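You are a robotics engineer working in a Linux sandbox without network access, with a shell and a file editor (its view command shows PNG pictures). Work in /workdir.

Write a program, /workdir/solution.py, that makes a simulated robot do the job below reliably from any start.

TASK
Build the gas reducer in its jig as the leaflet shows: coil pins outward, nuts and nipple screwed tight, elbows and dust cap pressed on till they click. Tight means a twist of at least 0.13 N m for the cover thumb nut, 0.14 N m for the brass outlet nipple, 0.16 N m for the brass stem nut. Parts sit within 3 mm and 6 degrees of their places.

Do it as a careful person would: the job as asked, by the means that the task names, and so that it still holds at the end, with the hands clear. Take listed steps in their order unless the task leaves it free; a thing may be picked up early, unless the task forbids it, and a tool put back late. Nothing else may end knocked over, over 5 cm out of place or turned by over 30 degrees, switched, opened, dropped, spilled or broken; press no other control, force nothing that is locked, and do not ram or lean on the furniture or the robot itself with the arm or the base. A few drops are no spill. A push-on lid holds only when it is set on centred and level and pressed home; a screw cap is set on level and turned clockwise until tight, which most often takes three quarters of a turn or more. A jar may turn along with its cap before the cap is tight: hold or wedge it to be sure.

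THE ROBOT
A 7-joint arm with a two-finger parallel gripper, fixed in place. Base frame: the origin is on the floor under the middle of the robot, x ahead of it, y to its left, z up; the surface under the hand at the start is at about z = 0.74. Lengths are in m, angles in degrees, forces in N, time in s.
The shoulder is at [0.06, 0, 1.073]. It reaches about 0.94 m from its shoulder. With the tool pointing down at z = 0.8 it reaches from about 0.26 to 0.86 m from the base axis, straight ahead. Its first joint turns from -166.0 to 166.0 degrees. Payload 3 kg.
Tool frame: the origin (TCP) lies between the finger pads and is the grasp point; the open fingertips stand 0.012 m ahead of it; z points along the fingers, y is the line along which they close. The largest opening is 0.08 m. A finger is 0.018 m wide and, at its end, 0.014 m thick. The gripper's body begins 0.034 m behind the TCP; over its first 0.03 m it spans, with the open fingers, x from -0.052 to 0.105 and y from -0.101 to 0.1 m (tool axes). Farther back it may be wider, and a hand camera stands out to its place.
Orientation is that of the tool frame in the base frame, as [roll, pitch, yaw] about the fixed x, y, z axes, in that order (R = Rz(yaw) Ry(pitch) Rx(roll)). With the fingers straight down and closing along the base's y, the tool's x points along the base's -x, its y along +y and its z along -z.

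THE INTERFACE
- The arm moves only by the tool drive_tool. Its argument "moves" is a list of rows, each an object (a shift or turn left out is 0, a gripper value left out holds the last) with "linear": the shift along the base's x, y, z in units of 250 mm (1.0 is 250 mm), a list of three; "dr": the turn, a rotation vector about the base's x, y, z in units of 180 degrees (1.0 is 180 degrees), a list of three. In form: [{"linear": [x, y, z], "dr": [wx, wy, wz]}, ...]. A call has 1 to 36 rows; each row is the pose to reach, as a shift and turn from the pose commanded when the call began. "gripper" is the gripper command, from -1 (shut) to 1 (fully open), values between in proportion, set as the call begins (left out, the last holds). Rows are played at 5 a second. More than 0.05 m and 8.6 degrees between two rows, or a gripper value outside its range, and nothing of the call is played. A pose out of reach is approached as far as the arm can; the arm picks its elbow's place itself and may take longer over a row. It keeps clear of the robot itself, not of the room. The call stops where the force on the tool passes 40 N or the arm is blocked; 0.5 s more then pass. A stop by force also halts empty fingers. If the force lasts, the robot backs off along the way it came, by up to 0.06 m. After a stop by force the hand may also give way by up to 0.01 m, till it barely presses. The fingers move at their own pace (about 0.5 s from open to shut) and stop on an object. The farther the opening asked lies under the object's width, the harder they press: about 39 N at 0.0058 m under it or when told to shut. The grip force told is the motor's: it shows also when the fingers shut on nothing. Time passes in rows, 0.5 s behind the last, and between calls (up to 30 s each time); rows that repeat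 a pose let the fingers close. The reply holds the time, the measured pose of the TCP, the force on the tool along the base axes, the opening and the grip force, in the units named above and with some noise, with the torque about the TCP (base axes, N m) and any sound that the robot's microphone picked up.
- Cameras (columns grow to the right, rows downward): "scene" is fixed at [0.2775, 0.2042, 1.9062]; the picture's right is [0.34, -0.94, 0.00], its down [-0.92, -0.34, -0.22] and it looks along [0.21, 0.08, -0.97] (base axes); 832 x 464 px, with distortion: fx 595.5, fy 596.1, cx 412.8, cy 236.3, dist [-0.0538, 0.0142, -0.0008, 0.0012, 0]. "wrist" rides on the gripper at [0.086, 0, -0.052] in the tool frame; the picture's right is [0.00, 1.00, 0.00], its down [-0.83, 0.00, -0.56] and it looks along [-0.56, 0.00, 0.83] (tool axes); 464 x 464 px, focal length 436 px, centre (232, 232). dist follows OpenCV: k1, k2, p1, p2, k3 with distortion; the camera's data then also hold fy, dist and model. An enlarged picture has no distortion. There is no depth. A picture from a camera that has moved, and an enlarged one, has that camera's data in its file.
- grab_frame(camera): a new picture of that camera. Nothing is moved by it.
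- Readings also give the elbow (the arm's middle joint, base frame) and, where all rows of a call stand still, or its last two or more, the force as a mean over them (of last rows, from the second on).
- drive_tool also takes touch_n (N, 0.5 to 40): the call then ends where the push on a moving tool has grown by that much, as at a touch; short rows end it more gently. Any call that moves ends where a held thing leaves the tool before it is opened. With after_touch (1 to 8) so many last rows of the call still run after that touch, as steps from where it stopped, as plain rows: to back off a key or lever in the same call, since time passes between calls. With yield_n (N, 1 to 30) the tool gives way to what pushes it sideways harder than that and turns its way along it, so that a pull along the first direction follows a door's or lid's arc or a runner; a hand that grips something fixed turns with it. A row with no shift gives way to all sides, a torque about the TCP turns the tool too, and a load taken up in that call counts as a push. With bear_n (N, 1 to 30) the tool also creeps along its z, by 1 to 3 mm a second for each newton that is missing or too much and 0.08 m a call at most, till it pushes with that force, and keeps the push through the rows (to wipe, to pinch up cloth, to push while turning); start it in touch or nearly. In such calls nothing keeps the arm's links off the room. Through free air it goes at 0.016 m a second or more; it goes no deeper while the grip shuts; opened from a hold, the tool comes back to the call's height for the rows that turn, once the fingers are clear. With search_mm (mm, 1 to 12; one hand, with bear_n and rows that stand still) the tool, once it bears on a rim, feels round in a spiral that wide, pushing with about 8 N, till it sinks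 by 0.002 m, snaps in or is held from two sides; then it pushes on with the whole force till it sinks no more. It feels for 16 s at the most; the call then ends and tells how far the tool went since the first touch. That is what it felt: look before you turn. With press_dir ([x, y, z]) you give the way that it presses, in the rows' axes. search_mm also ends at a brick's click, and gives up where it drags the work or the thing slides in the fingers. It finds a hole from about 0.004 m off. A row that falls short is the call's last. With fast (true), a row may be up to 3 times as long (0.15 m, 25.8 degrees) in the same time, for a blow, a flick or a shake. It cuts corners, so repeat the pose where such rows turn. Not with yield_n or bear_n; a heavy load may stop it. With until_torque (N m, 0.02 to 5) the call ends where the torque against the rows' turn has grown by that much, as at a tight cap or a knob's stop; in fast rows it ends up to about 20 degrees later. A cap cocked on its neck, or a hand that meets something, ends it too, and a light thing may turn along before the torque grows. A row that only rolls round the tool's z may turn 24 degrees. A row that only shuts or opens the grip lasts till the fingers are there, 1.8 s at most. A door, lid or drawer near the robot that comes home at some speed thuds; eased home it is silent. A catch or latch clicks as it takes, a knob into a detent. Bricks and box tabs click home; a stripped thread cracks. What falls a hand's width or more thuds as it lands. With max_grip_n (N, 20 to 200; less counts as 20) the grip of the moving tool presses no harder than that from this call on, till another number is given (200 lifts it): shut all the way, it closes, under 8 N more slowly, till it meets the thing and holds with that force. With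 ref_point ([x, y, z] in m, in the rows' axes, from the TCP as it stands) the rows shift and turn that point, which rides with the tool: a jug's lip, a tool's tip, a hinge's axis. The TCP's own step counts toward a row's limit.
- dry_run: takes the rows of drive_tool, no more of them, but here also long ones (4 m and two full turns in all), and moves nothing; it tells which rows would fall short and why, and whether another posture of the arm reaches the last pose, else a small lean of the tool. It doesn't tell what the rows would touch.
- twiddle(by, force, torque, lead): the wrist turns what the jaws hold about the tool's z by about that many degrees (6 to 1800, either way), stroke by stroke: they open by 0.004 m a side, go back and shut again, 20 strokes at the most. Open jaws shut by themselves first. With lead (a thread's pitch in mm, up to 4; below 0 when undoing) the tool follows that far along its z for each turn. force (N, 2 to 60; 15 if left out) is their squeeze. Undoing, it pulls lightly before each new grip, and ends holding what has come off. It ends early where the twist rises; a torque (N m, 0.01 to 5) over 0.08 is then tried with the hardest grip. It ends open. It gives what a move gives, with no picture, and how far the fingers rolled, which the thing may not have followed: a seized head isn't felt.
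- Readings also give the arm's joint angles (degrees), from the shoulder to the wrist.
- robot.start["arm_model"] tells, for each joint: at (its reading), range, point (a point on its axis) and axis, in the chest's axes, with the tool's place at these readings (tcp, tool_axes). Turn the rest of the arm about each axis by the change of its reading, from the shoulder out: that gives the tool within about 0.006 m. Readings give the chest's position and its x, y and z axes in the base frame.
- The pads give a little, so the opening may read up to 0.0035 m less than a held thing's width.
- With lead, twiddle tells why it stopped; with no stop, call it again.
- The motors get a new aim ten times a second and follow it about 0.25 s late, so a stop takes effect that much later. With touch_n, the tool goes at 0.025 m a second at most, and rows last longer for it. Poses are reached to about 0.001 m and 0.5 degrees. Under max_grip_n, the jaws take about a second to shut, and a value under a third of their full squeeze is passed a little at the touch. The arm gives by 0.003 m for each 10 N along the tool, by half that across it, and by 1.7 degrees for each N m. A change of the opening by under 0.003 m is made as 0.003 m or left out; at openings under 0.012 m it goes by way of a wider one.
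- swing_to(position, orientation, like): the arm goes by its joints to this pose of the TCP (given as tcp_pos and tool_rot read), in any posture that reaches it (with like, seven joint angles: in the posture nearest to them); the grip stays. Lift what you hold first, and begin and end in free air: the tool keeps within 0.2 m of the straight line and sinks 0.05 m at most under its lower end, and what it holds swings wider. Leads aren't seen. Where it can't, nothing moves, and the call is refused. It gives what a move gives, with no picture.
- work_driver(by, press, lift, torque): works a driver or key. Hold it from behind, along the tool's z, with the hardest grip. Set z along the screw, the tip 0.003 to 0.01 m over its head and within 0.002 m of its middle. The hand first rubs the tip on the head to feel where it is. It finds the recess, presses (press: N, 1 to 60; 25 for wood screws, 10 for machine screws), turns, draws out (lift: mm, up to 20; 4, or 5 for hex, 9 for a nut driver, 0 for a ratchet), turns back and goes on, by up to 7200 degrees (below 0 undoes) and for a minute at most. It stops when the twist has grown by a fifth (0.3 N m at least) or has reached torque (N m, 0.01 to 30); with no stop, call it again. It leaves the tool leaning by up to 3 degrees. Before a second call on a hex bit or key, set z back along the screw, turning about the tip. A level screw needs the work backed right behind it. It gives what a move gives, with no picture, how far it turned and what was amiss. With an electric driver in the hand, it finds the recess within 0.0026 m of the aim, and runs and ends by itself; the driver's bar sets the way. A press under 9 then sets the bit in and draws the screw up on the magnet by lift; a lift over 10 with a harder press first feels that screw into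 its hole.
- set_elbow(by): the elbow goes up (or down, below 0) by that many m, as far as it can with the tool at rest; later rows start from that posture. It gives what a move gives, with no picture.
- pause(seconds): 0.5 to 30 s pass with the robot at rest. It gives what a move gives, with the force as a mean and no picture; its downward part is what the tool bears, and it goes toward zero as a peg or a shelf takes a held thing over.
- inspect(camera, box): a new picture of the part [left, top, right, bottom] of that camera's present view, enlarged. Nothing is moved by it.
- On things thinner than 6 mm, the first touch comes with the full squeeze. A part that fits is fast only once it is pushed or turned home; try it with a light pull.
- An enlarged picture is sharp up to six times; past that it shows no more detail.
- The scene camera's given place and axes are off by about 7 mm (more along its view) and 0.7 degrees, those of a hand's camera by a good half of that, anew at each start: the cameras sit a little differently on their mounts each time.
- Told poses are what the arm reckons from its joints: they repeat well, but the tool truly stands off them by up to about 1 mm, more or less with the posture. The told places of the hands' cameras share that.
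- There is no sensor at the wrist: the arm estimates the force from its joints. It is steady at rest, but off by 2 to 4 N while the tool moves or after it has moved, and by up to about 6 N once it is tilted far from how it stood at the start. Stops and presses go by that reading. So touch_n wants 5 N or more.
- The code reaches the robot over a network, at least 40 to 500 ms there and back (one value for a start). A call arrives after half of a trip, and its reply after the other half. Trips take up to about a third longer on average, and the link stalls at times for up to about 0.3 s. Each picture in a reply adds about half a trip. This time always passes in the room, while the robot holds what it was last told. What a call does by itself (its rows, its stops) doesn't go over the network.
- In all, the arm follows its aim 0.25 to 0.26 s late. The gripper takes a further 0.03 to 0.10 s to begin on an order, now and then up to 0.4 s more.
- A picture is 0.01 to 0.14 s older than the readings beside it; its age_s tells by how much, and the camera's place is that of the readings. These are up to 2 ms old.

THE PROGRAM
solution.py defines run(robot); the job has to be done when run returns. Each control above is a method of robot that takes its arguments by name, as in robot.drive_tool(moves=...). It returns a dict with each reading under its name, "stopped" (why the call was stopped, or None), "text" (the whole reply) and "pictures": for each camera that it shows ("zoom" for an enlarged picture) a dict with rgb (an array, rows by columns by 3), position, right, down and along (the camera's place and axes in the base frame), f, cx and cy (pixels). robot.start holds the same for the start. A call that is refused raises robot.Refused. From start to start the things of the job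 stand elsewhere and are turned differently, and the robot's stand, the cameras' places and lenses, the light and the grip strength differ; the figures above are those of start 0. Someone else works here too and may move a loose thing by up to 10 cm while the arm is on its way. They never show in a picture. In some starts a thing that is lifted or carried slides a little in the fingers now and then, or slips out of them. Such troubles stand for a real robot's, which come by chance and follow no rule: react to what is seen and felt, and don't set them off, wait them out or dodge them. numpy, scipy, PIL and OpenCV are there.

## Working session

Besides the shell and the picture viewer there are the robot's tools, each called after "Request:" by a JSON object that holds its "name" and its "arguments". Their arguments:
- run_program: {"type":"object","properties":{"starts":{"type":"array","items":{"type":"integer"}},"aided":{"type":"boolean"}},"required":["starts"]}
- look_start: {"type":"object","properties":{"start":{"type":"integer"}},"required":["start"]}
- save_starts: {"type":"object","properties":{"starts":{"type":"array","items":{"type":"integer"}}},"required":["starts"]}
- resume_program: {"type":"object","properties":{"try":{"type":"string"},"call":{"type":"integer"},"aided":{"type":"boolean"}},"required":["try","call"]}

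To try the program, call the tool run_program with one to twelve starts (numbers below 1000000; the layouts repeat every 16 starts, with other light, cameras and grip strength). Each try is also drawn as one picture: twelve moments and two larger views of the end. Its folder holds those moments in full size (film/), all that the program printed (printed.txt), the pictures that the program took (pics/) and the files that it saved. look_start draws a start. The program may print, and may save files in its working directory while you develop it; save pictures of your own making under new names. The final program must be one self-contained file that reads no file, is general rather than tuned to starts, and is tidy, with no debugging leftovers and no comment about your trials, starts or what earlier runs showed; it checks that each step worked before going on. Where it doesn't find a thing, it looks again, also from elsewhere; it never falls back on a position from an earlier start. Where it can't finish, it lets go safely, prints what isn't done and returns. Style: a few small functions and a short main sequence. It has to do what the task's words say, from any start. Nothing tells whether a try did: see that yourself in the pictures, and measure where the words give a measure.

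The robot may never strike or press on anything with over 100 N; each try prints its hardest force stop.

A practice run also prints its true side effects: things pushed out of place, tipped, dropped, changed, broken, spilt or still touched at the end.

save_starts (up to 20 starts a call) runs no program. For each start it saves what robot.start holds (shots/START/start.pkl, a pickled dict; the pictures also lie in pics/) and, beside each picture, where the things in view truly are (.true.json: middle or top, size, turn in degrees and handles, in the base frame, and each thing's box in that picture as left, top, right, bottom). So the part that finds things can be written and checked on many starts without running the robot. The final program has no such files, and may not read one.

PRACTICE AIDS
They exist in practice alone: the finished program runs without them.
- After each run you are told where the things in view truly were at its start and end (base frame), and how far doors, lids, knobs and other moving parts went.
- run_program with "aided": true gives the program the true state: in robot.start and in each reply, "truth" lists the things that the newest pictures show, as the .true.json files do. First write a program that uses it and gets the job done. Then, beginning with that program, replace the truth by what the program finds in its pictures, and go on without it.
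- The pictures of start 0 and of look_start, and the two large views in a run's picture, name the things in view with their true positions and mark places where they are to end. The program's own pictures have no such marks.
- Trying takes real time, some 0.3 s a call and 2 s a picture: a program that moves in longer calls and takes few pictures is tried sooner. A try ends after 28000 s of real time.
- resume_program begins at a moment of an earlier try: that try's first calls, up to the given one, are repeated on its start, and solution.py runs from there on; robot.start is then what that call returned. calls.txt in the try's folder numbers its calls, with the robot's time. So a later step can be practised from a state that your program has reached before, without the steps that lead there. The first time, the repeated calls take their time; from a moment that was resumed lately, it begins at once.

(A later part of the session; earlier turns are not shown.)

Request:
{"name": "run_program", "arguments": {"starts": [0,1,2,3,4,5,7,8,9,12,13,15]}}

```text
start 0: the program ran to its end; ended at 1399 s after 409 calls; force stops 0; side effects: none; picture: runs/019_start0/film.png
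truly, at the start (base frame, m): brass valve seat middle [0.69, -0.011, 0.749], turned 5.0 degrees; narrow lever spring middle [0.505, 0.212, 0.749], turned 70.0 degrees; rocker lever middle [0.606, 0.08, 0.746], turned 161.0 degrees; lugged cover gasket middle [0.221, 0.484, 0.753], turned -35.0 degrees; main diaphragm middle [0.341, 0.606, 0.748], turned -48.0 degrees; wide cover spring middle [0.541, 0.25, 0.75], turned 120.0 degrees; domed cover middle [0.163, 0.707, 0.754], turned -62.0 degrees; copper outlet washer middle [0.637, 0.267, 0.77], turned -44.0 degrees; gauze inlet strainer middle [0.653, 0.421, 0.746], turned 135.0 degrees; blue reducer coil middle [0.455, 0.168, 0.76], turned -83.0 degrees; steel coil washer middle [0.675, 0.23, 0.77], turned -44.0 degrees; cover thumb nut middle [0.39, 0.231, 0.748], turned 50.0 degrees; cover thumb nut middle [0.76, -0.052, 0.748], turned -18.0 degrees; cover thumb nut middle [0.707, 0.059, 0.748], turned 162.0 degrees; cover thumb nut middle [0.553, 0.161, 0.748], turned 99.0 degrees; water elbow middle [0.868, 0.289, 0.75], turned -54.0 degrees
truly, at the end (base frame, m): brass valve seat middle [0.69, -0.011, 0.749], turned 5.0 degrees; narrow lever spring middle [0.505, 0.212, 0.749], turned 70.0 degrees; rocker lever middle [0.606, 0.08, 0.746], turned 161.0 degrees; lugged cover gasket middle [0.221, 0.484, 0.753], turned -35.0 degrees; main diaphragm middle [0.341, 0.606, 0.748], turned -48.0 degrees; wide cover spring middle [0.541, 0.25, 0.75], turned 120.0 degrees; domed cover middle [0.163, 0.707, 0.754], turned -62.0 degrees; blue reducer coil middle [0.419, 0.5, 0.806], turned -135.0 degrees; steel coil washer middle [0.423, 0.496, 0.826], turned -47.0 degrees; cover thumb nut middle [0.76, -0.052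, 0.748], turned -18.0 degrees; cover thumb nut middle [0.707, 0.059, 0.748], turned 162.0 degrees; cover thumb nut middle [0.553, 0.161, 0.748], turned 99.0 degrees; water elbow middle [0.449, 0.313, 0.793], turned -45.0 degrees; brass outlet nipple middle [0.426, 0.354, 0.807], turned -51.0 degrees; inlet dust cap middle [0.561, 0.357, 0.794], turned -30.0 degrees; brass stem nut middle [0.423, 0.496, 0.835], turned -152.0 degrees

start 1: the program ran to its end; ended at 1380 s after 429 calls; force stops 0; side effects: none; picture: runs/019_start1/film.png
truly, at the start (base frame, m): brass valve seat middle [0.714, -0.131, 0.749], turned -19.0 degrees; narrow lever spring middle [0.783, -0.095, 0.749], turned -62.0 degrees; rocker lever middle [0.485, -0.01, 0.746], turned -53.0 degrees; lugged cover gasket middle [0.222, 0.358, 0.753], turned -48.0 degrees; main diaphragm middle [0.357, 0.557, 0.748], turned 143.0 degrees; wide cover spring middle [0.351, 0.166, 0.75], turned 93.0 degrees; domed cover middle [0.085, 0.521, 0.754], turned 25.0 degrees; copper outlet washer middle [0.631, 0.136, 0.77], turned -45.0 degrees; gauze inlet strainer middle [0.6, 0.367, 0.755], turned 103.0 degrees; blue reducer coil middle [0.275, 0.217, 0.76], turned 69.0 degrees; steel coil washer middle [0.668, 0.099, 0.77], turned -45.0 degrees; cover thumb nut middle [0.717, -0.039, 0.748], turned 12.0 degrees; cover thumb nut middle [0.544, -0.069, 0.748], turned 35.0 degrees; cover thumb nut middle [0.434, 0.057, 0.748], turned 62.0 degrees; cover thumb nut middle [0.466, 0.084, 0.748], turned -166.0 degrees; water elbow middle [0.566, 0.111, 0.75], turned 125.0 degrees
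truly, at the end (base frame, m): brass valve seat middle [0.714, -0.131, 0.749], turned -19.0 degrees; narrow lever spring middle [0.783, -0.095, 0.749], turned -62.0 degrees; rocker lever middle [0.485, -0.01, 0.746], turned -53.0 degrees; lugged cover gasket middle [0.222, 0.358, 0.753], turned -48.0 degrees; main diaphragm middle [0.357, 0.557, 0.748], turned 143.0 degrees; domed cover middle [0.085, 0.521, 0.754], turned 25.0 degrees; copper outlet washer middle [0.425, 0.213, 0.787], turned -46.0 degrees; blue reducer coil middle [0.419, 0.358, 0.806], turned -135.0 degrees; steel coil washer middle [0.422, 0.353, 0.826], turned 86.0 degrees; cover thumb nut middle [0.717, -0.039, 0.748], turned 12.0 degrees; cover thumb nut middle [0.544, -0.069, 0.748], turned 35.0 degrees; cover thumb nut middle [0.434, 0.057, 0.748], turned 62.0 degrees; cover thumb nut middle [0.466, 0.084, 0.748], turned -166.0 degrees; water elbow middle [0.384, 0.237, 0.793], turned -45.0 degrees; water elbow middle [0.45, 0.172, 0.793], turned -45.0 degrees; brass outlet nipple middle [0.426, 0.213, 0.807], turned -52.0 degrees

start 2: the program ran to its end; ended at 1355 s after 443 calls; force stops 1, the hardest at 40 N; side effects: none; picture: runs/019_start2/film.png
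truly, at the start (base frame, m): brass valve seat middle [0.359, 0.154, 0.749], turned -170.0 degrees; narrow lever spring middle [0.437, 0.114, 0.749], turned -119.0 degrees; rocker lever middle [0.545, 0.031, 0.746], turned -58.0 degrees; lugged cover gasket middle [0.197, 0.54, 0.753], turned -55.0 degrees; main diaphragm middle [0.314, 0.674, 0.748], turned -45.0 degrees; wide cover spring middle [0.644, 0.038, 0.75], turned -3.0 degrees; domed cover middle [0.129, 0.746, 0.754], turned -147.0 degrees; copper outlet washer middle [0.532, 0.245, 0.77], turned -36.0 degrees; gauze inlet strainer middle [0.669, 0.074, 0.755], turned 63.0 degrees; blue reducer coil middle [0.274, 0.289, 0.76], turned 82.0 degrees; steel coil washer middle [0.574, 0.214, 0.77], turned -36.0 degrees; cover thumb nut middle [0.601, 0.096, 0.748], turned -137.0 degrees; cover thumb nut middle [0.622, -0.01, 0.748], turned 82.0 degrees; cover thumb nut middle [0.729, 0.133, 0.748], turned 38.0 degrees; cover thumb nut middle [0.424, 0.188, 0.748], turned -40.0 degrees; water elbow middle [0.809, 0.209, 0.75], turned 36.0 degrees
truly, at the end (base frame, m): brass valve seat middle [0.402, 0.446, 0.773], turned -177.0 degrees; rocker lever middle [0.425, 0.423, 0.788], turned -45.0 degrees; lugged cover gasket middle [0.197, 0.54, 0.753], turned -55.0 degrees; main diaphragm middle [0.314, 0.674, 0.748], turned -45.0 degrees; wide cover spring middle [0.644, 0.038, 0.75], turned -3.0 degrees; domed cover middle [0.129, 0.747, 0.754], turned -148.0 degrees; blue reducer coil middle [0.349, 0.5, 0.806], turned -134.0 degrees; steel coil washer middle [0.354, 0.496, 0.826], turned -32.0 degrees; cover thumb nut middle [0.601, 0.096, 0.748], turned -137.0 degrees; cover thumb nut middle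 [0.622, -0.01, 0.748], turned 82.0 degrees; cover thumb nut middle [0.729, 0.133, 0.748], turned 38.0 degrees; brass stem nut middle [0.353, 0.496, 0.835], turned -49.0 degrees; bare reducer casting middle [0.403, 0.411, 0.79], turned -45.0 degrees; gasket rest middle [0.197, 0.54, 0.746], turned -57.0 degrees; leaflet middle [0.648, 0.589, 0.873], turned -46.0 degrees; drilled parts block middle [0.612, 0.22, 0.756], turned -37.0 degrees

start 3: the program ran to its end; ended at 1254 s after 347 calls; force stops 0; side effects: none; picture: runs/019_start3/film.png
truly, at the start (base frame, m): brass valve seat middle [0.776, 0.214, 0.749], turned 148.0 degrees; narrow lever spring middle [0.553, 0.013, 0.749], turned -18.0 degrees; rocker lever middle [0.459, 0.165, 0.746], turned 17.0 degrees; lugged cover gasket middle [0.13, 0.49, 0.753], turned -40.0 degrees; main diaphragm middle [0.241, 0.631, 0.748], turned 46.0 degrees; wide cover spring middle [0.69, 0.099, 0.75], turned 52.0 degrees; domed cover middle [0.074, 0.703, 0.754], turned 30.0 degrees; copper outlet washer middle [0.56, 0.277, 0.77], turned -45.0 degrees; gauze inlet strainer middle [0.434, 0.077, 0.755], turned 18.0 degrees; blue reducer coil middle [0.573, 0.449, 0.76], turned 32.0 degrees; steel coil washer middle [0.597, 0.24, 0.77], turned -45.0 degrees; cover thumb nut middle [0.681, 0.037, 0.748], turned -60.0 degrees; cover thumb nut middle [0.18, 0.374, 0.748], turned 123.0 degrees; cover thumb nut middle [0.53, 0.076, 0.748], turned -81.0 degrees; cover thumb nut middle [0.345, 0.201, 0.748], turned -160.0 degrees; water elbow middle [0.501, 0.524, 0.75], turned 110.0 degrees
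truly, at the end (base frame, m): brass valve seat middle [0.776, 0.214, 0.749], turned 148.0 degrees; narrow lever spring middle [0.553, 0.013, 0.749], turned -18.0 degrees; rocker lever middle [0.459, 0.165, 0.746], turned 17.0 degrees; lugged cover gasket middle [0.13, 0.49, 0.753], turned -40.0 degrees; main diaphragm middle [0.241, 0.631, 0.748], turned 46.0 degrees; wide cover spring middle [0.69, 0.099, 0.75], turned 52.0 degrees; domed cover middle [0.074, 0.703, 0.754], turned 30.0 degrees; blue reducer coil middle [0.349, 0.5, 0.806], turned -135.0 degrees; steel coil washer middle [0.352, 0.496, 0.826], turned -36.0 degrees; cover thumb nut middle [0.681, 0.037, 0.748], turned -60.0 degrees; cover thumb nut middle [0.18, 0.374, 0.748], turned 123.0 degrees; cover thumb nut middle [0.53, 0.076, 0.748], turned -81.0 degrees; cover thumb nut middle [0.345, 0.201, 0.748], turned -160.0 degrees; water elbow middle [0.314, 0.378, 0.793], turned -45.0 degrees; water elbow middle [0.379, 0.313, 0.793], turned -45.0 degrees; brass outlet nipple middle [0.355, 0.354, 0.807], turned -51.0 degrees

start 4: the program ran to its end; ended at 1149 s after 326 calls; force stops 0; side effects: none; picture: runs/019_start4/film.png
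truly, at the start (base frame, m): brass valve seat middle [0.605, 0.474, 0.747], turned -42.0 degrees; narrow lever spring middle [0.828, 0.071, 0.749], turned -78.0 degrees; rocker lever middle [0.786, -0.071, 0.746], turned 32.0 degrees; lugged cover gasket middle [0.226, 0.47, 0.753], turned -39.0 degrees; main diaphragm middle [0.389, 0.634, 0.748], turned -18.0 degrees; wide cover spring middle [0.887, 0.234, 0.75], turned -123.0 degrees; domed cover middle [0.205, 0.751, 0.754], turned 108.0 degrees; copper outlet washer middle [0.666, 0.242, 0.77], turned -45.0 degrees; gauze inlet strainer middle [0.687, 0.136, 0.755], turned 124.0 degrees; blue reducer coil middle [0.738, 0.367, 0.76], turned -46.0 degrees; steel coil washer middle [0.704, 0.204, 0.77], turned -45.0 degrees; cover thumb nut middle [0.729, -0.134, 0.748], turned 37.0 degrees; cover thumb nut middle [0.74, 0.062, 0.748], turned -133.0 degrees; cover thumb nut middle [0.537, 0.169, 0.748], turned 14.0 degrees; cover thumb nut middle [0.723, -0.046, 0.748], turned -94.0 degrees; water elbow middle [0.678, 0.008, 0.75], turned 100.0 degrees
truly, at the end (base frame, m): brass valve seat middle [0.605, 0.474, 0.747], turned -42.0 degrees; narrow lever spring middle [0.828, 0.071, 0.749], turned -78.0 degrees; rocker lever middle [0.786, -0.071, 0.746], turned 32.0 degrees; lugged cover gasket middle [0.226, 0.47, 0.753], turned -39.0 degrees; main diaphragm middle [0.389, 0.634, 0.748], turned -18.0 degrees; wide cover spring middle [0.887, 0.234, 0.75], turned -123.0 degrees; domed cover middle [0.205, 0.751, 0.754], turned 108.0 degrees; blue reducer coil middle [0.455, 0.464, 0.806], turned -135.0 degrees; steel coil washer middle [0.459, 0.46, 0.826], turned -38.0 degrees; cover thumb nut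 middle [0.729, -0.134, 0.748], turned 37.0 degrees; cover thumb nut middle [0.74, 0.062, 0.748], turned -133.0 degrees; cover thumb nut middle [0.537, 0.169, 0.748], turned 14.0 degrees; cover thumb nut middle [0.723, -0.046, 0.748], turned -94.0 degrees; water elbow middle [0.485, 0.277, 0.793], turned -45.0 degrees; inlet dust cap middle [0.597, 0.322, 0.794], turned 99.0 degrees; brass stem nut middle [0.458, 0.46, 0.835], turned -96.0 degrees

start 5: the program ran to its end; ended at 1513 s after 488 calls; force stops 0; side effects: none; picture: runs/019_start5/film.png
truly, at the start (base frame, m): brass valve seat middle [0.797, 0.267, 0.749], turned 103.0 degrees; narrow lever spring middle [0.555, 0.499, 0.749], turned 112.0 degrees; rocker lever middle [0.441, 0.138, 0.746], turned 23.0 degrees; lugged cover gasket middle [0.187, 0.432, 0.753], turned -46.0 degrees; main diaphragm middle [0.344, 0.604, 0.748], turned -49.0 degrees; wide cover spring middle [0.722, 0.356, 0.75], turned 1.0 degrees; domed cover middle [0.16, 0.675, 0.754], turned 111.0 degrees; copper outlet washer middle [0.595, 0.242, 0.77], turned -45.0 degrees; gauze inlet strainer middle [0.711, 0.045, 0.755], turned -65.0 degrees; blue reducer coil middle [0.563, 0.039, 0.76], turned 67.0 degrees; steel coil washer middle [0.633, 0.204, 0.77], turned -45.0 degrees; cover thumb nut middle [0.617, 0.072, 0.748], turned -30.0 degrees; cover thumb nut middle [0.583, 0.134, 0.748], turned 170.0 degrees; cover thumb nut middle [0.326, 0.253, 0.748], turned 111.0 degrees; cover thumb nut middle [0.881, 0.193, 0.748], turned -165.0 degrees; water elbow middle [0.738, 0.257, 0.75], turned -38.0 degrees
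truly, at the end (base frame, m): brass valve seat middle [0.797, 0.267, 0.749], turned 103.0 degrees; narrow lever spring middle [0.555, 0.499, 0.749], turned 112.0 degrees; rocker lever middle [0.441, 0.138, 0.746], turned 23.0 degrees; main diaphragm middle [0.344, 0.604, 0.748], turned -49.0 degrees; wide cover spring middle [0.722, 0.356, 0.75], turned 1.0 degrees; domed cover middle [0.16, 0.675, 0.754], turned 111.0 degrees; copper outlet washer middle [0.391, 0.32, 0.787], turned -46.0 degrees; blue reducer coil middle [0.384, 0.465, 0.806], turned -135.0 degrees; steel coil washer middle [0.389, 0.46, 0.826], turned -39.0 degrees; cover thumb nut middle [0.617, 0.072, 0.748], turned -30.0 degrees; cover thumb nut middle [0.583, 0.134, 0.748], turned 170.0 degrees; cover thumb nut middle [0.326, 0.253, 0.748], turned 111.0 degrees; cover thumb nut middle [0.881, 0.193, 0.748], turned -165.0 degrees; water elbow middle [0.639, 0.274, 0.77], turned 18.0 degrees; water elbow middle [0.35, 0.343, 0.793], turned -45.0 degrees; brass outlet nipple middle [0.391, 0.319, 0.807], turned -52.0 degrees

start 7: the program ran to its end; ended at 1313 s after 393 calls; force stops 1, the hardest at 40 N; side effects: none; picture: runs/019_start7/film.png
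truly, at the start (base frame, m): brass valve seat middle [0.442, -0.384, 0.749], turned 114.0 degrees; narrow lever spring middle [0.563, -0.344, 0.749], turned 103.0 degrees; rocker lever middle [0.727, 0.054, 0.746], turned 81.0 degrees; lugged cover gasket middle [0.474, 0.221, 0.753], turned -94.0 degrees; main diaphragm middle [0.675, 0.242, 0.748], turned -114.0 degrees; wide cover spring middle [0.451, -0.336, 0.75], turned 25.0 degrees; domed cover middle [0.583, 0.427, 0.754], turned 92.0 degrees; copper outlet washer middle [0.635, -0.188, 0.77], turned -92.0 degrees; gauze inlet strainer middle [0.362, -0.215, 0.755], turned -92.0 degrees; blue reducer coil middle [0.443, -0.267, 0.76], turned -131.0 degrees; steel coil washer middle [0.634, -0.241, 0.77], turned -92.0 degrees; cover thumb nut middle [0.505, -0.343, 0.748], turned -130.0 degrees; cover thumb nut middle [0.4, 0.005, 0.748], turned -106.0 degrees; cover thumb nut middle [0.375, -0.063, 0.748], turned -33.0 degrees; cover thumb nut middle [0.596, -0.452, 0.748], turned 35.0 degrees; water elbow middle [0.713, -0.062, 0.75], turned -21.0 degrees
truly, at the end (base frame, m): brass valve seat middle [0.6, 0.031, 0.773], turned 120.0 degrees; rocker lever middle [0.6, -0.001, 0.788], turned -89.0 degrees; lugged cover gasket middle [0.474, 0.221, 0.753], turned -94.0 degrees; main diaphragm middle [0.675, 0.242, 0.748], turned -114.0 degrees; wide cover spring middle [0.451, -0.336, 0.75], turned 25.0 degrees; domed cover middle [0.583, 0.427, 0.754], turned 92.0 degrees; copper outlet washer middle [0.501, -0.001, 0.787], turned -90.0 degrees; blue reducer coil middle [0.599, 0.106, 0.806], turned 180.0 degrees; steel coil washer middle [0.599, 0.101, 0.826], turned -90.0 degrees; cover thumb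 nut middle [0.505, -0.343, 0.748], turned -130.0 degrees; cover thumb nut middle [0.4, 0.005, 0.748], turned -106.0 degrees; cover thumb nut middle [0.375, -0.063, 0.748], turned -33.0 degrees; cover thumb nut middle [0.596, -0.452, 0.748], turned 35.0 degrees; water elbow middle [0.489, 0.045, 0.793], turned -90.0 degrees; water elbow middle [0.489, -0.047, 0.793], turned -90.0 degrees; brass outlet nipple middle [0.501, -0.001, 0.807], turned -97.0 degrees

start 8: the program ran to its end; ended at 1326 s after 374 calls; force stops 0; side effects: none; picture: runs/019_start8/film.png
truly, at the start (base frame, m): brass valve seat middle [0.749, 0.295, 0.749], turned -33.0 degrees; narrow lever spring middle [0.666, 0.387, 0.749], turned 121.0 degrees; rocker lever middle [0.697, -0.179, 0.746], turned 138.0 degrees; lugged cover gasket middle [0.265, 0.398, 0.753], turned -36.0 degrees; main diaphragm middle [0.408, 0.526, 0.748], turned 130.0 degrees; wide cover spring middle [0.593, 0.055, 0.75], turned 159.0 degrees; domed cover middle [0.19, 0.64, 0.754], turned -6.0 degrees; copper outlet washer middle [0.666, 0.171, 0.77], turned -45.0 degrees; gauze inlet strainer middle [0.535, 0.02, 0.755], turned -10.0 degrees; blue reducer coil middle [0.309, 0.265, 0.76], turned 80.0 degrees; steel coil washer middle [0.704, 0.134, 0.77], turned -45.0 degrees; cover thumb nut middle [0.512, 0.106, 0.748], turned 36.0 degrees; cover thumb nut middle [0.805, 0.285, 0.748], turned -174.0 degrees; cover thumb nut middle [0.79, 0.234, 0.748], turned -19.0 degrees; cover thumb nut middle [0.898, 0.049, 0.748], turned -51.0 degrees; water elbow middle [0.452, 0.136, 0.75], turned 42.0 degrees
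truly, at the end (base frame, m): brass valve seat middle [0.753, 0.282, 0.748], turned 26.0 degrees; narrow lever spring middle [0.666, 0.387, 0.749], turned 121.0 degrees; rocker lever middle [0.697, -0.179, 0.746], turned 138.0 degrees; lugged cover gasket middle [0.265, 0.398, 0.753], turned -36.0 degrees; main diaphragm middle [0.408, 0.526, 0.748], turned 130.0 degrees; wide cover spring middle [0.593, 0.055, 0.75], turned 159.0 degrees; domed cover middle [0.19, 0.64, 0.754], turned -6.0 degrees; copper outlet washer middle [0.461, 0.248, 0.787], turned -46.0 degrees; blue reducer coil middle [0.455, 0.393, 0.806], turned -134.0 degrees; steel coil washer middle [0.46, 0.39, 0.826], turned -46.0 degrees; cover thumb nut middle [0.512, 0.106, 0.748], turned 36.0 degrees; cover thumb nut middle [0.805, 0.285, 0.748], turned -174.0 degrees; cover thumb nut middle [0.79, 0.234, 0.748], turned -19.0 degrees; cover thumb nut middle [0.898, 0.049, 0.748], turned -51.0 degrees; water elbow middle [0.42, 0.272, 0.793], turned -45.0 degrees; water elbow middle [0.485, 0.207, 0.793], turned -45.0 degrees

start 9: the program ran to its end; ended at 1455 s after 430 calls; force stops 1, the hardest at 55 N; side effects: none; picture: runs/019_start9/film.png
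truly, at the start (base frame, m): brass valve seat middle [0.557, 0.447, 0.749], turned -145.0 degrees; narrow lever spring middle [0.63, 0.075, 0.749], turned -31.0 degrees; rocker lever middle [0.799, 0.151, 0.746], turned -15.0 degrees; lugged cover gasket middle [0.162, 0.5, 0.753], turned -45.0 degrees; main diaphragm middle [0.294, 0.609, 0.748], turned -57.0 degrees; wide cover spring middle [0.735, 0.022, 0.75], turned -95.0 degrees; domed cover middle [0.068, 0.639, 0.754], turned 135.0 degrees; copper outlet washer middle [0.605, 0.306, 0.77], turned -46.0 degrees; gauze inlet strainer middle [0.493, 0.195, 0.755], turned -125.0 degrees; blue reducer coil middle [0.307, 0.25, 0.76], turned 113.0 degrees; steel coil washer middle [0.642, 0.268, 0.77], turned -46.0 degrees; cover thumb nut middle [0.611, -0.062, 0.748], turned -66.0 degrees; cover thumb nut middle [0.48, 0.243, 0.748], turned -21.0 degrees; cover thumb nut middle [0.504, -0.005, 0.748], turned -124.0 degrees; cover thumb nut middle [0.546, 0.072, 0.748], turned -161.0 degrees; water elbow middle [0.503, 0.304, 0.751], turned 17.0 degrees
truly, at the end (base frame, m): brass valve seat middle [0.557, 0.447, 0.749], turned -145.0 degrees; narrow lever spring middle [0.63, 0.075, 0.749], turned -31.0 degrees; rocker lever middle [0.799, 0.151, 0.746], turned -15.0 degrees; lugged cover gasket middle [0.162, 0.5, 0.753], turned -45.0 degrees; main diaphragm middle [0.294, 0.609, 0.748], turned -57.0 degrees; wide cover spring middle [0.735, 0.022, 0.75], turned -95.0 degrees; domed cover middle [0.068, 0.639, 0.754], turned 135.0 degrees; blue reducer coil middle [0.349, 0.5, 0.806], turned -136.0 degrees; steel coil washer middle [0.353, 0.496, 0.826], turned -47.0 degrees; cover thumb nut middle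 [0.611, -0.062, 0.748], turned -66.0 degrees; cover thumb nut middle [0.48, 0.243, 0.748], turned -21.0 degrees; cover thumb nut middle [0.504, -0.005, 0.748], turned -124.0 degrees; cover thumb nut middle [0.546, 0.072, 0.748], turned -161.0 degrees; inlet dust cap middle [0.491, 0.357, 0.794], turned -4.0 degrees; brass stem nut middle [0.353, 0.496, 0.835], turned -152.0 degrees; bare reducer casting middle [0.404, 0.412, 0.79], turned -45.0 degrees

start 12: the program did not end by itself; ended at 119 s after 38 calls; force stops 0; side effects: none; picture: runs/019_start12/film.png
truly, at the start (base frame, m): brass valve seat middle [0.677, 0.047, 0.749], turned -173.0 degrees; narrow lever spring middle [0.433, 0.122, 0.749], turned -107.0 degrees; rocker lever middle [0.322, 0.227, 0.746], turned 79.0 degrees; lugged cover gasket middle [0.207, 0.451, 0.753], turned -57.0 degrees; main diaphragm middle [0.372, 0.555, 0.748], turned -62.0 degrees; wide cover spring middle [0.494, 0.14, 0.75], turned -151.0 degrees; domed cover middle [0.075, 0.618, 0.754], turned -51.0 degrees; copper outlet washer middle [0.637, 0.22, 0.77], turned -42.0 degrees; gauze inlet strainer middle [0.817, 0.298, 0.755], turned -143.0 degrees; blue reducer coil middle [0.281, 0.301, 0.76], turned 3.0 degrees; steel coil washer middle [0.676, 0.184, 0.77], turned -42.0 degrees; cover thumb nut middle [0.562, 0.447, 0.748], turned -58.0 degrees; cover thumb nut middle [0.873, 0.241, 0.748], turned -84.0 degrees; cover thumb nut middle [0.482, 0.091, 0.748], turned 41.0 degrees; cover thumb nut middle [0.833, 0.093, 0.748], turned 136.0 degrees; water elbow middle [0.6, 0.004, 0.75], turned -169.0 degrees
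truly, at the end (base frame, m): brass valve seat middle [0.677, 0.047, 0.749], turned -173.0 degrees; narrow lever spring middle [0.433, 0.122, 0.749], turned -107.0 degrees; rocker lever middle [0.322, 0.227, 0.746], turned 79.0 degrees; lugged cover gasket middle [0.207, 0.451, 0.753], turned -57.0 degrees; main diaphragm middle [0.372, 0.555, 0.748], turned -62.0 degrees; wide cover spring middle [0.494, 0.14, 0.75], turned -151.0 degrees; domed cover middle [0.075, 0.618, 0.754], turned -51.0 degrees; copper outlet washer middle [0.637, 0.22, 0.77], turned -42.0 degrees; gauze inlet strainer middle [0.817, 0.298, 0.755], turned -143.0 degrees; steel coil washer middle [0.676, 0.184, 0.77], turned -42.0 degrees; cover thumb nut middle [0.562, 0.447, 0.748], turned -58.0 degrees; cover thumb nut middle [0.873, 0.241, 0.748], turned -84.0 degrees; cover thumb nut middle [0.482, 0.091, 0.748], turned 41.0 degrees; cover thumb nut middle [0.833, 0.093, 0.748], turned 136.0 degrees; water elbow middle [0.6, 0.004, 0.75], turned -169.0 degrees; water elbow middle [0.538, 0.195, 0.751], turned 15.0 degrees

start 13: the program ran to its end; ended at 1318 s after 381 calls; force stops 2, the hardest at 55 N; side effects: none; picture: runs/019_start13/film.png
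truly, at the start (base frame, m): brass valve seat middle [0.61, 0.446, 0.749], turned -134.0 degrees; narrow lever spring middle [0.666, -0.013, 0.749], turned -82.0 degrees; rocker lever middle [0.307, 0.316, 0.746], turned -41.0 degrees; lugged cover gasket middle [0.226, 0.503, 0.753], turned -49.0 degrees; main diaphragm middle [0.371, 0.622, 0.748], turned -58.0 degrees; wide cover spring middle [0.619, 0.0, 0.75], turned 8.0 degrees; domed cover middle [0.162, 0.696, 0.754], turned 25.0 degrees; copper outlet washer middle [0.631, 0.277, 0.77], turned -45.0 degrees; gauze inlet strainer middle [0.654, 0.177, 0.755], turned 92.0 degrees; blue reducer coil middle [0.421, 0.231, 0.76], turned 109.0 degrees; steel coil washer middle [0.668, 0.24, 0.77], turned -45.0 degrees; cover thumb nut middle [0.678, 0.143, 0.748], turned 22.0 degrees; cover thumb nut middle [0.59, 0.321, 0.748], turned -152.0 degrees; cover thumb nut middle [0.566, 0.265, 0.748], turned 143.0 degrees; cover thumb nut middle [0.739, 0.002, 0.748], turned -124.0 degrees; water elbow middle [0.603, 0.071, 0.75], turned -89.0 degrees
truly, at the end (base frame, m): brass valve seat middle [0.61, 0.446, 0.749], turned -134.0 degrees; narrow lever spring middle [0.666, -0.013, 0.749], turned -82.0 degrees; lugged cover gasket middle [0.226, 0.503, 0.753], turned -49.0 degrees; main diaphragm middle [0.371, 0.622, 0.748], turned -58.0 degrees; wide cover spring middle [0.619, 0.0, 0.75], turned 8.0 degrees; domed cover middle [0.162, 0.696, 0.754], turned 25.0 degrees; blue reducer coil middle [0.42, 0.501, 0.806], turned -135.0 degrees; steel coil washer middle [0.424, 0.497, 0.826], turned -46.0 degrees; cover thumb nut middle [0.678, 0.143, 0.748], turned 22.0 degrees; cover thumb nut middle [0.59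, 0.321, 0.748], turned -152.0 degrees; cover thumb nut middle [0.566, 0.265, 0.748], turned 143.0 degrees; cover thumb nut middle [0.739, 0.002, 0.748], turned -124.0 degrees; water elbow middle [0.45, 0.313, 0.793], turned -45.0 degrees; inlet dust cap middle [0.562, 0.357, 0.794], turned 23.0 degrees; brass stem nut middle [0.424, 0.496, 0.835], turned 47.0 degrees; bare reducer casting middle [0.474, 0.412, 0.79], turned -45.0 degrees

start 15: the program ran to its end; ended at 1369 s after 427 calls; force stops 3, the hardest at 58 N; side effects: none; picture: runs/019_start15/film.png
truly, at the start (base frame, m): brass valve seat middle [0.585, 0.118, 0.749], turned -114.0 degrees; narrow lever spring middle [0.579, 0.052, 0.749], turned 52.0 degrees; rocker lever middle [0.491, 0.182, 0.746], turned -38.0 degrees; lugged cover gasket middle [0.084, 0.464, 0.753], turned -43.0 degrees; main diaphragm middle [0.265, 0.615, 0.748], turned -44.0 degrees; wide cover spring middle [0.579, 0.383, 0.75], turned -160.0 degrees; domed cover middle [0.089, 0.709, 0.754], turned 68.0 degrees; copper outlet washer middle [0.525, 0.242, 0.77], turned -45.0 degrees; gauze inlet strainer middle [0.615, 0.336, 0.755], turned -109.0 degrees; blue reducer coil middle [0.293, 0.237, 0.76], turned -128.0 degrees; steel coil washer middle [0.562, 0.205, 0.77], turned -45.0 degrees; cover thumb nut middle [0.162, 0.299, 0.748], turned 7.0 degrees; cover thumb nut middle [0.521, -0.001, 0.748], turned 87.0 degrees; cover thumb nut middle [0.438, 0.136, 0.748], turned 122.0 degrees; cover thumb nut middle [0.768, 0.101, 0.748], turned -145.0 degrees; water elbow middle [0.709, -0.058, 0.75], turned -90.0 degrees
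truly, at the end (base frame, m): brass valve seat middle [0.585, 0.118, 0.749], turned -114.0 degrees; narrow lever spring middle [0.579, 0.052, 0.749], turned 52.0 degrees; rocker lever middle [0.491, 0.182, 0.746], turned -38.0 degrees; lugged cover gasket middle [0.084, 0.464, 0.753], turned -43.0 degrees; main diaphragm middle [0.265, 0.615, 0.748], turned -44.0 degrees; wide cover spring middle [0.579, 0.383, 0.75], turned -160.0 degrees; domed cover middle [0.089, 0.709, 0.754], turned 68.0 degrees; blue reducer coil middle [0.293, 0.237, 0.76], turned -128.0 degrees; steel coil washer middle [0.561, 0.21, 0.77], turned -48.0 degrees; cover thumb nut middle [0.162, 0.299, 0.748], turned 7.0 degrees; cover thumb nut middle [0.521, -0.001, 0.748], turned 87.0 degrees; cover thumb nut middle [0.438, 0.136, 0.748], turned 122.0 degrees; cover thumb nut middle [0.768, 0.101, 0.748], turned -145.0 degrees; water elbow middle [0.279, 0.344, 0.793], turned -44.0 degrees; water elbow middle [0.651, 0.177, 0.767], turned -30.0 degrees; brass outlet nipple middle [0.32, 0.32, 0.807], turned -51.0 degrees
0, in call
    r=getattr(s.r,name)(**k); s.n+=1
    return self._answer()
           ~~~~~~~~~~~~^^
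Refused: row 1 steps farther than a row can; nothing moved
```

```bash
cd /workdir; for n in 0 1 2 3 4 5 7 8 9 13 15; do echo "--- $n $(head -1 runs/019_start$n/printed.txt)"; grep -E "^(Trying|FAILED|Looking|== rough)|stopped in row|NO WAY" runs/019_start$n/log.txt | grep -v TOUCH | cut -c1-260; done; tail -22 runs/019_start12/log.txt | cut -c1-200
```

```text
--- 0 
    #108 drive {'bear_n': 8, 'search_mm': 3, 'press_dir': [0, 0, -1]} t 378.1 [563.7 352.3 811.1] F [0.7, -0.9, 0.8] gap 10.4 39.0 j [ 45  34 -10 113   9  34 -76] the tool went since the first touch: [-0.0002, -0.0008, -0.0221] | stopped in row 3: it sank and 
== plan elbow False t 714.2 # 204 at [867. 290. 750.] tilt 90 NO WAY
== rough [-170.   36.    0.] w 60 e 11.0
== plan elbow False t 902.8 # 272 at [843. 367. 750.] tilt 90 NO WAY
== rough [-110.   50.    0.] w 57 e 34.0
    #401 drive {'bear_n': 8, 'search_mm': 3, 'press_dir': [0, 0, -1]} t 1256.2 [422.1 495.9 847.3] F [0.8, -2.4, 0.5] gap 23.0 39.2 j [ 74  31 -20 113  17  38 -92] the tool went since the first touch: [-0.001, 0.0, -0.0001] | stopped in row 3: it sank and bear
--- 1 
Trying again, since the fingers met something on the way to the nipple.
== plan nipple False t 444.9 # 153 at [663. 309. 749.] tilt 92 NO WAY
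== rough [70. -0.  0.] w 39 e 3.9
== plan elbow False t 718.9 # 226 at [566. 111. 749.] tilt 90 NO WAY
== rough [30. -0.  0.] w 53 e 5.3
    #233 drive {} t 735.0 [570.1 136.9 847.6] F [0.5, 0.8, 0.4] gap 0.0 16.4 j [ 38  20 -22 132  14  30 -26] stopped in row 5: the held thing left the tool; the commanded pose is now the measured one
== plan elbow False t 908.0 # 296 at [892. 104. 749.] tilt 90 NO WAY
== rough [ 10. -24.   0.] w 56 e 9.2
    #303 drive {} t 928.4 [888.5 109.8 922.6] F [-0.2, -0.4, 0.4] gap 0.0 17.1 j [ 21  54 -20  68  25  38 -15] stopped in row 4: the held thing left the tool; the commanded pose is now the measured one
== plan elbow False t 947.4 # 310 at [905. 127. 749.] tilt 90 NO WAY
== rough [ 50. -36.  -0.] w 66 e 26.1
--- 2 
Trying again, since the narrow spring is not where it was.
== plan nipple False t 536.2 # 189 at [824. 317. 750.] tilt 92 NO WAY
== rough [ 50. -24.   0.] w 72 e 9.4
    #253 drive {} t 794.5 [ 34.1 633.6 771.3] F [0.6, -1.7, 1.8] gap 41.4 38.8 j [ 71  53  18  87  12  64 -46] stopped in row 10: the force on the tool passed its limit at 40 N (the readings are from after the stop); the commanded pose is now the measured one
Trying again, since the arm was stopped: stopped in row 10: the force on the tool passed its limit at 40 N (the readings are from after the stop); the commanded pose is now the measured one.
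    #306 drive {'bear_n': 8, 'search_mm': 3, 'press_dir': [0, 0, -1]} t 921.0 [313.2 378.8 809.4] F [3.2, -2.3, 3.9] gap 46.2 39.0 j [ 59  16  -2 146  -2  18 -76] the tool went since the first touch: [0.0005, 0.0, -0.0115] | stopped in row 3: it sank and bears
== plan coil False t 1065.0 # 378 at [274. 290. 760.] tilt 0 NO WAY
== rough [ 0. -0.  0.] w 42 e 4.3
--- 3 
    #119 drive {'bear_n': 8, 'search_mm': 3, 'press_dir': [0, 0, -1]} t 427.8 [490.  358.3 799.6] F [-1.1, -0.8, 3.7] gap 28.4 42.3 j [ 56  30 -15 124  16  29 -91] the tool went since the first touch: [-0.0001, -0.0003, -0.0009] | heard: snap | stopped in row 
Trying again, since the coil is not where it was.
    #305 drive {'bear_n': 8, 'search_mm': 3, 'press_dir': [0, 0, -1]} t 1023.4 [351.  495.2 828.2] F [-0.5, -2.6, 0.6] gap 39.7 42.1 j [  38   29   21  121  -19   34 -152] the tool went since the first touch: [-0.0011, -0.0006, -0.0389] | stopped in row 3: it 
--- 4 
    #76 drive {'bear_n': 8, 'search_mm': 3, 'press_dir': [0, 0, -1]} t 322.7 [595.8 323.5 805.6] F [0.8, 1.8, 1.8] gap 10.9 25.0 j [ 45  37 -14 110  14  35  21] the tool went since the first touch: [-0.0024, 0.0006, 0.0] | stopped in row 3: it sank and bears a
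    #109 drive {'bear_n': 8, 'search_mm': 3, 'press_dir': [0, 0, -1]} t 396.8 [595.9 323.6 800.3] F [-0.5, 2.6, 3.7] gap 28.6 25.2 j [  24   36    7  110   -6   33 -101] the tool went since the first touch: [-0.001, 0.0007, -0.0103] | stopped in row 3: it sank
    #149 drive {'bear_n': 8, 'search_mm': 3, 'press_dir': [0, 0, -1]} t 504.2 [713.7 269.2 792. ] F [-0.4, 0.4, 3.3] gap 15.1 25.1 j [ -12   60   34   85   19   48 -112] the tool went since the first touch: [-0.0021, 0.0045, -0.0121] | stopped in row 3: it san
    #214 drive {'bear_n': 8, 'search_mm': 3, 'press_dir': [0, 0, -1]} t 756.2 [419.4 341.7 807.9] F [-1.7, 1.2, 3.6] gap 46.4 25.1 j [ 23  22  18 138 -19  22 -77] the tool went since the first touch: [0.0, -0.0008, -0.011] | stopped in row 3: it sank and bears
--- 5 
    #209 drive {} t 744.1 [687.9 204.6 823.4] F [-0.7, -0.1, 0.0] gap 0.0 28.9 j [  5  39  14 101 -14  41 -99] stopped in row 16: the held thing left the tool; the commanded pose is now the measured one
Trying again, since the part slipped out of the fingers.
    #300 drive {} t 936.1 [688.7  62.4 823.6] F [-0.9, -1.5, 0.3] gap 0.0 28.6 j [-11  36  17 108 -16  38  23] stopped in row 20: the held thing left the tool; the commanded pose is now the measured one
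Trying again, since the part slipped out of the fingers.
    #337 drive {'bear_n': 8, 'search_mm': 3, 'press_dir': [0, 0, -1]} t 1048.0 [720.2 174.5 779.9] F [-0.2, 2.0, 1.7] gap 45.8 39.6 j [-11  59  19  80  41  65  51] the tool went since the first touch: [0.0002, -0.0001, -0.0137] | stopped in row 3: it sank and 
FAILED elbow no elbow is to be found
    #471 drive {'bear_n': 8, 'search_mm': 3, 'press_dir': [0, 0, -1]} t 1343.9 [386.3 462.8 848. ] F [-0.8, -0.7, 1.2] gap 21.6 40.1 j [ 48  23   6 124  -5  33  28] the tool went since the first touch: [-0.0007, 0.0021, -0.0001] | stopped in row 3: it sank and
    #476 drive {'bear_n': 8, 'search_mm': 3, 'press_dir': [0, 0, -1]} t 1356.5 [387.3 463.  847.9] F [-1.6, 0.9, 0.2] gap 21.6 39.5 j [ 48  23   6 124  -5  32  28] the tool went since the first touch: [0.0013, 0.0, 0.0] | stopped in row 3: it sank and bears ag
--- 7 
== plan lever False t 354.1 # 104 at [727.  54. 745.] tilt 0 NO WAY
== rough [50.  0.  0.] w 37 e 3.7
    #163 drive {'touch_n': 8} t 499.0 [501.9  -0.4 800.1] F [1.2, -2.1, -0.1] gap 24.0 20.4 j [  5  16  -4 147   6  16  -4] stopped in row 3: the force on the tool passed its limit at 40 N (the readings are from after the stop); the commanded pose is now the m
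== plan elbow False t 803.9 # 244 at [713. -62. 749.] tilt 76 NO WAY
== rough [10. -0.  0.] w 54 e 5.4
--- 8 
Trying again, since the nipple is not where it was.
    #225 drive {'bear_n': 8, 'search_mm': 3, 'press_dir': [0, 0, -1]} t 772.7 [420.6 272.  808.4] F [-0.4, -1.5, 0.9] gap 46.1 40.4 j [ 38  16  -1 146  -1  18 -97] the tool went since the first touch: [0.0012, 0.001, 0.0005] | stopped in row 3: it sank and bea
    #261 drive {} t 870.9 [718.3 235.5 846.3] F [0.8, -0.5, -0.9] gap 0.0 30.6 j [ 17  42   3  91  -2  47 -68] stopped in row 8: the held thing left the tool; the commanded pose is now the measured one
Trying again, since the part slipped out of the fingers.
--- 9 
Trying again, since the elbow is not where it was.
== plan elbow False t 876.7 # 260 at [504. 305. 750.] tilt 90 NO WAY
== rough [130.  -0.   0.] w 53 e 5.3
    #314 drive {} t 1036.8 [377.4 312.9 825.4] F [-3.8, -4.8, 1.8] gap 46.2 35.1 j [ 44  12   0 148   3  20  -5] stopped in row 13: the force on the tool passed its limit at 55 N (the readings are from after the stop); the commanded pose is now the measured on
Trying again, since the arm was stopped: stopped in row 13: the force on the tool passed its limit at 55 N (the readings are from after the stop); the commanded pose is now the measured one.
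    #353 drive {'bear_n': 8, 'search_mm': 3, 'press_dir': [0, 0, -1]} t 1144.8 [727.7 236.  780.7] F [-1.5, 0.6, 2.2] gap 45.9 35.5 j [ 17  60 -12  76  70  74  46] the tool went since the first touch: [-0.0001, -0.0012, -0.0139] | stopped in row 3: it sank and
--- 13 
    #103 drive {'gripper': -1.0} t 371.6 [588.5 214.2 758.7] F [-0.4, 0.8, 0.8] gap 28.1 28.3 j [ 24  35  -2 120   3  24 -85] stopped in row 1: the force on the tool passed its limit at 40 N (the readings are from after the stop); the commanded pose is now the
    #217 drive {'bear_n': 8, 'search_mm': 3, 'press_dir': [0, 0, -1]} t 761.4 [385.  377.6 808.6] F [-0.1, 1.0, -1.1] gap 46.4 29.2 j [ 44  21   5 138  -2  21 -84] the tool went since the first touch: [0.0002, -0.0011, -0.0111] | stopped in row 3: it sank and 
== plan elbow False t 788.3 # 227 at [792. 345. 750.] tilt 90 NO WAY
== rough [ 40. -24.   0.] w 52 e 6.4
    #267 drive {} t 891.5 [448.7 312.6 824. ] F [-2.7, -4.6, 2.2] gap 46.2 28.8 j [ 41  18  -2 137   4  25 -12] stopped in row 13: the force on the tool passed its limit at 55 N (the readings are from after the stop); the commanded pose is now the measured one
Trying again, since the arm was stopped: stopped in row 13: the force on the tool passed its limit at 55 N (the readings are from after the stop); the commanded pose is now the measured one.
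--- 15 0, in call
    #215 drive {} t 809.9 [293.4 359.8 821.6] F [-0.6, -0.1, 1.8] gap 46.4 26.4 j [ 65  11  -6 152  10  15  94] stopped in row 3: the force on the tool passed its limit at 40 N (the readings are from after the stop); the commanded pose is now the measured one
Trying again, since the arm was stopped: stopped in row 3: the force on the tool passed its limit at 40 N (the readings are from after the stop); the commanded pose is now the measured one.
    #314 drive {} t 1073.5 [340.6 278.5 824. ] F [-2.5, -3.2, 1.6] gap 46.4 26.1 j [ 52   7  -6 156   4  17  -6] stopped in row 13: the force on the tool passed its limit at 46 N (the readings are from after the stop); the commanded pose is now the measured on
Trying again, since the arm was stopped: stopped in row 13: the force on the tool passed its limit at 46 N (the readings are from after the stop); the commanded pose is now the measured one.
    #367 drive {} t 1227.9 [340.4 278.3 824. ] F [-2.4, -3.4, 1.5] gap 46.4 26.1 j [ 62   7 -16 156   9  18 -10] stopped in row 13: the force on the tool passed its limit at 58 N (the readings are from after the stop); the commanded pose is now the measured on
Trying again, since the arm was stopped: stopped in row 13: the force on the tool passed its limit at 58 N (the readings are from after the stop); the commanded pose is now the measured one.
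   m1 d [ 0.4   0.92 -0.09] [-0.    0.01  0.99] match 0.42
calib [ 1.28  3.33 -0.75  0.01 -0.09 -0.32  2.36 -0.57 -1.96 -0.21 -0.17  0.29] 0.43215797923259003
   m2 d [-0.82  0.04  0.01] [ 0.   -0.   -1.34] match 0.58
```

```bash
cd /workdir; cat runs/019_start12/printed.txt | tail -5; tail -3 runs/019_start12/calls.txt | cut -c1-200; ls runs/019_start12; echo; tail -32 runs/019_start15/log.txt | cut -c1-220; grep -h END runs/019_start*/log.txt
```

```text
36 92.9 s drive_tool
37 114.9 s drive_tool
38 118.3 s grab_frame
calib.pkl
calls.txt
film
film.png
log.txt
m001.jpg
m002.jpg
pics
printed.txt
solution.py

  File "solution.py", line 1526, in run
    try: fit_part(bench,step); print('DONE',step.part.name,robot.t)
         ~~~~~~~~^^^^^^^^^^^^
  File "solution.py", line 1379, in fit_part
    if advance(bench, thing, step, troubles == 3):
       ~~~~~~~^^^^^^^^^^^^^^^^^^^^^^^^^^^^^^^^^^^
  File "solution.py", line 1356, in advance
    if not pick(bench, thing, way := way or rough_grasp(bench, thing)):
           ~~~~^^^^^^^^^^^^^^^^^^^^^^^^^^^^^^^^^^^^^^^^^^^^^^^^^^^^^^^
  File "solution.py", line 1212, in pick
    hover(bench, way.tool, part)
    ~~~~~^^^^^^^^^^^^^^^^^^^^^^^
  File "solution.py", line 1206, in hover
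    bench.travel(raised(pose, max(0, 10 - relief.clearance(pose, hand_points(80)))), relief=relief, gap=80)
    ~~~~~~~~~~~~^^^^^^^^^^^^^^^^^^^^^^^^^^^^^^^^^^^^^^^^^^^^^^^^^^^^^^^^^^^^^^^^^^^^^^^^^^^^^^^^^^^^^^^^^^^
  File "solution.py", line 964, in travel
    self.arm.go(*route(self.arm, goal, relief or self.relief(), load), gap=gap)
    ~~~~~~~~~~~^^^^^^^^^^^^^^^^^^^^^^^^^^^^^^^^^^^^^^^^^^^^^^^^^^^^^^^^^^^^^^^^
  File "solution.py", line 673, in go
    reply = self.drive(poses + poses[-1:] * rest, **options)
  File "solution.py", line 644, in drive
    reply = self.read(self.robot.drive_tool(moves=self.rows(some), **options))
                      ~~~~~~~~~~~~~~~~~~~~~^^^^^^^^^^^^^^^^^^^^^^^^^^^^^^^^^^
  File "solution.py", line 1460, in call
    r=getattr(s.r,name)(**k); s.n+=1
    return self._answer()
           ~~~~~~~~~~~~^^
Refused: row 1 steps farther than a row can; nothing moved
END real 2992 cpu 281 robot 1368.7
END real 3094 cpu 290 robot 1399.0
END real 3116 cpu 295 robot 1379.8
END real 2987 cpu 285 robot 1318.1
END real 2992 cpu 281 robot 1368.7
END real 3136 cpu 291 robot 1354.8
END real 2877 cpu 261 robot 1253.1
END real 2874 cpu 259 robot 1148.4
END real 3220 cpu 285 robot 1512.3
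END real 3103 cpu 296 robot 1312.7
END real 3041 cpu 286 robot 1325.8
END real 3137 cpu 296 robot 1453.8
```

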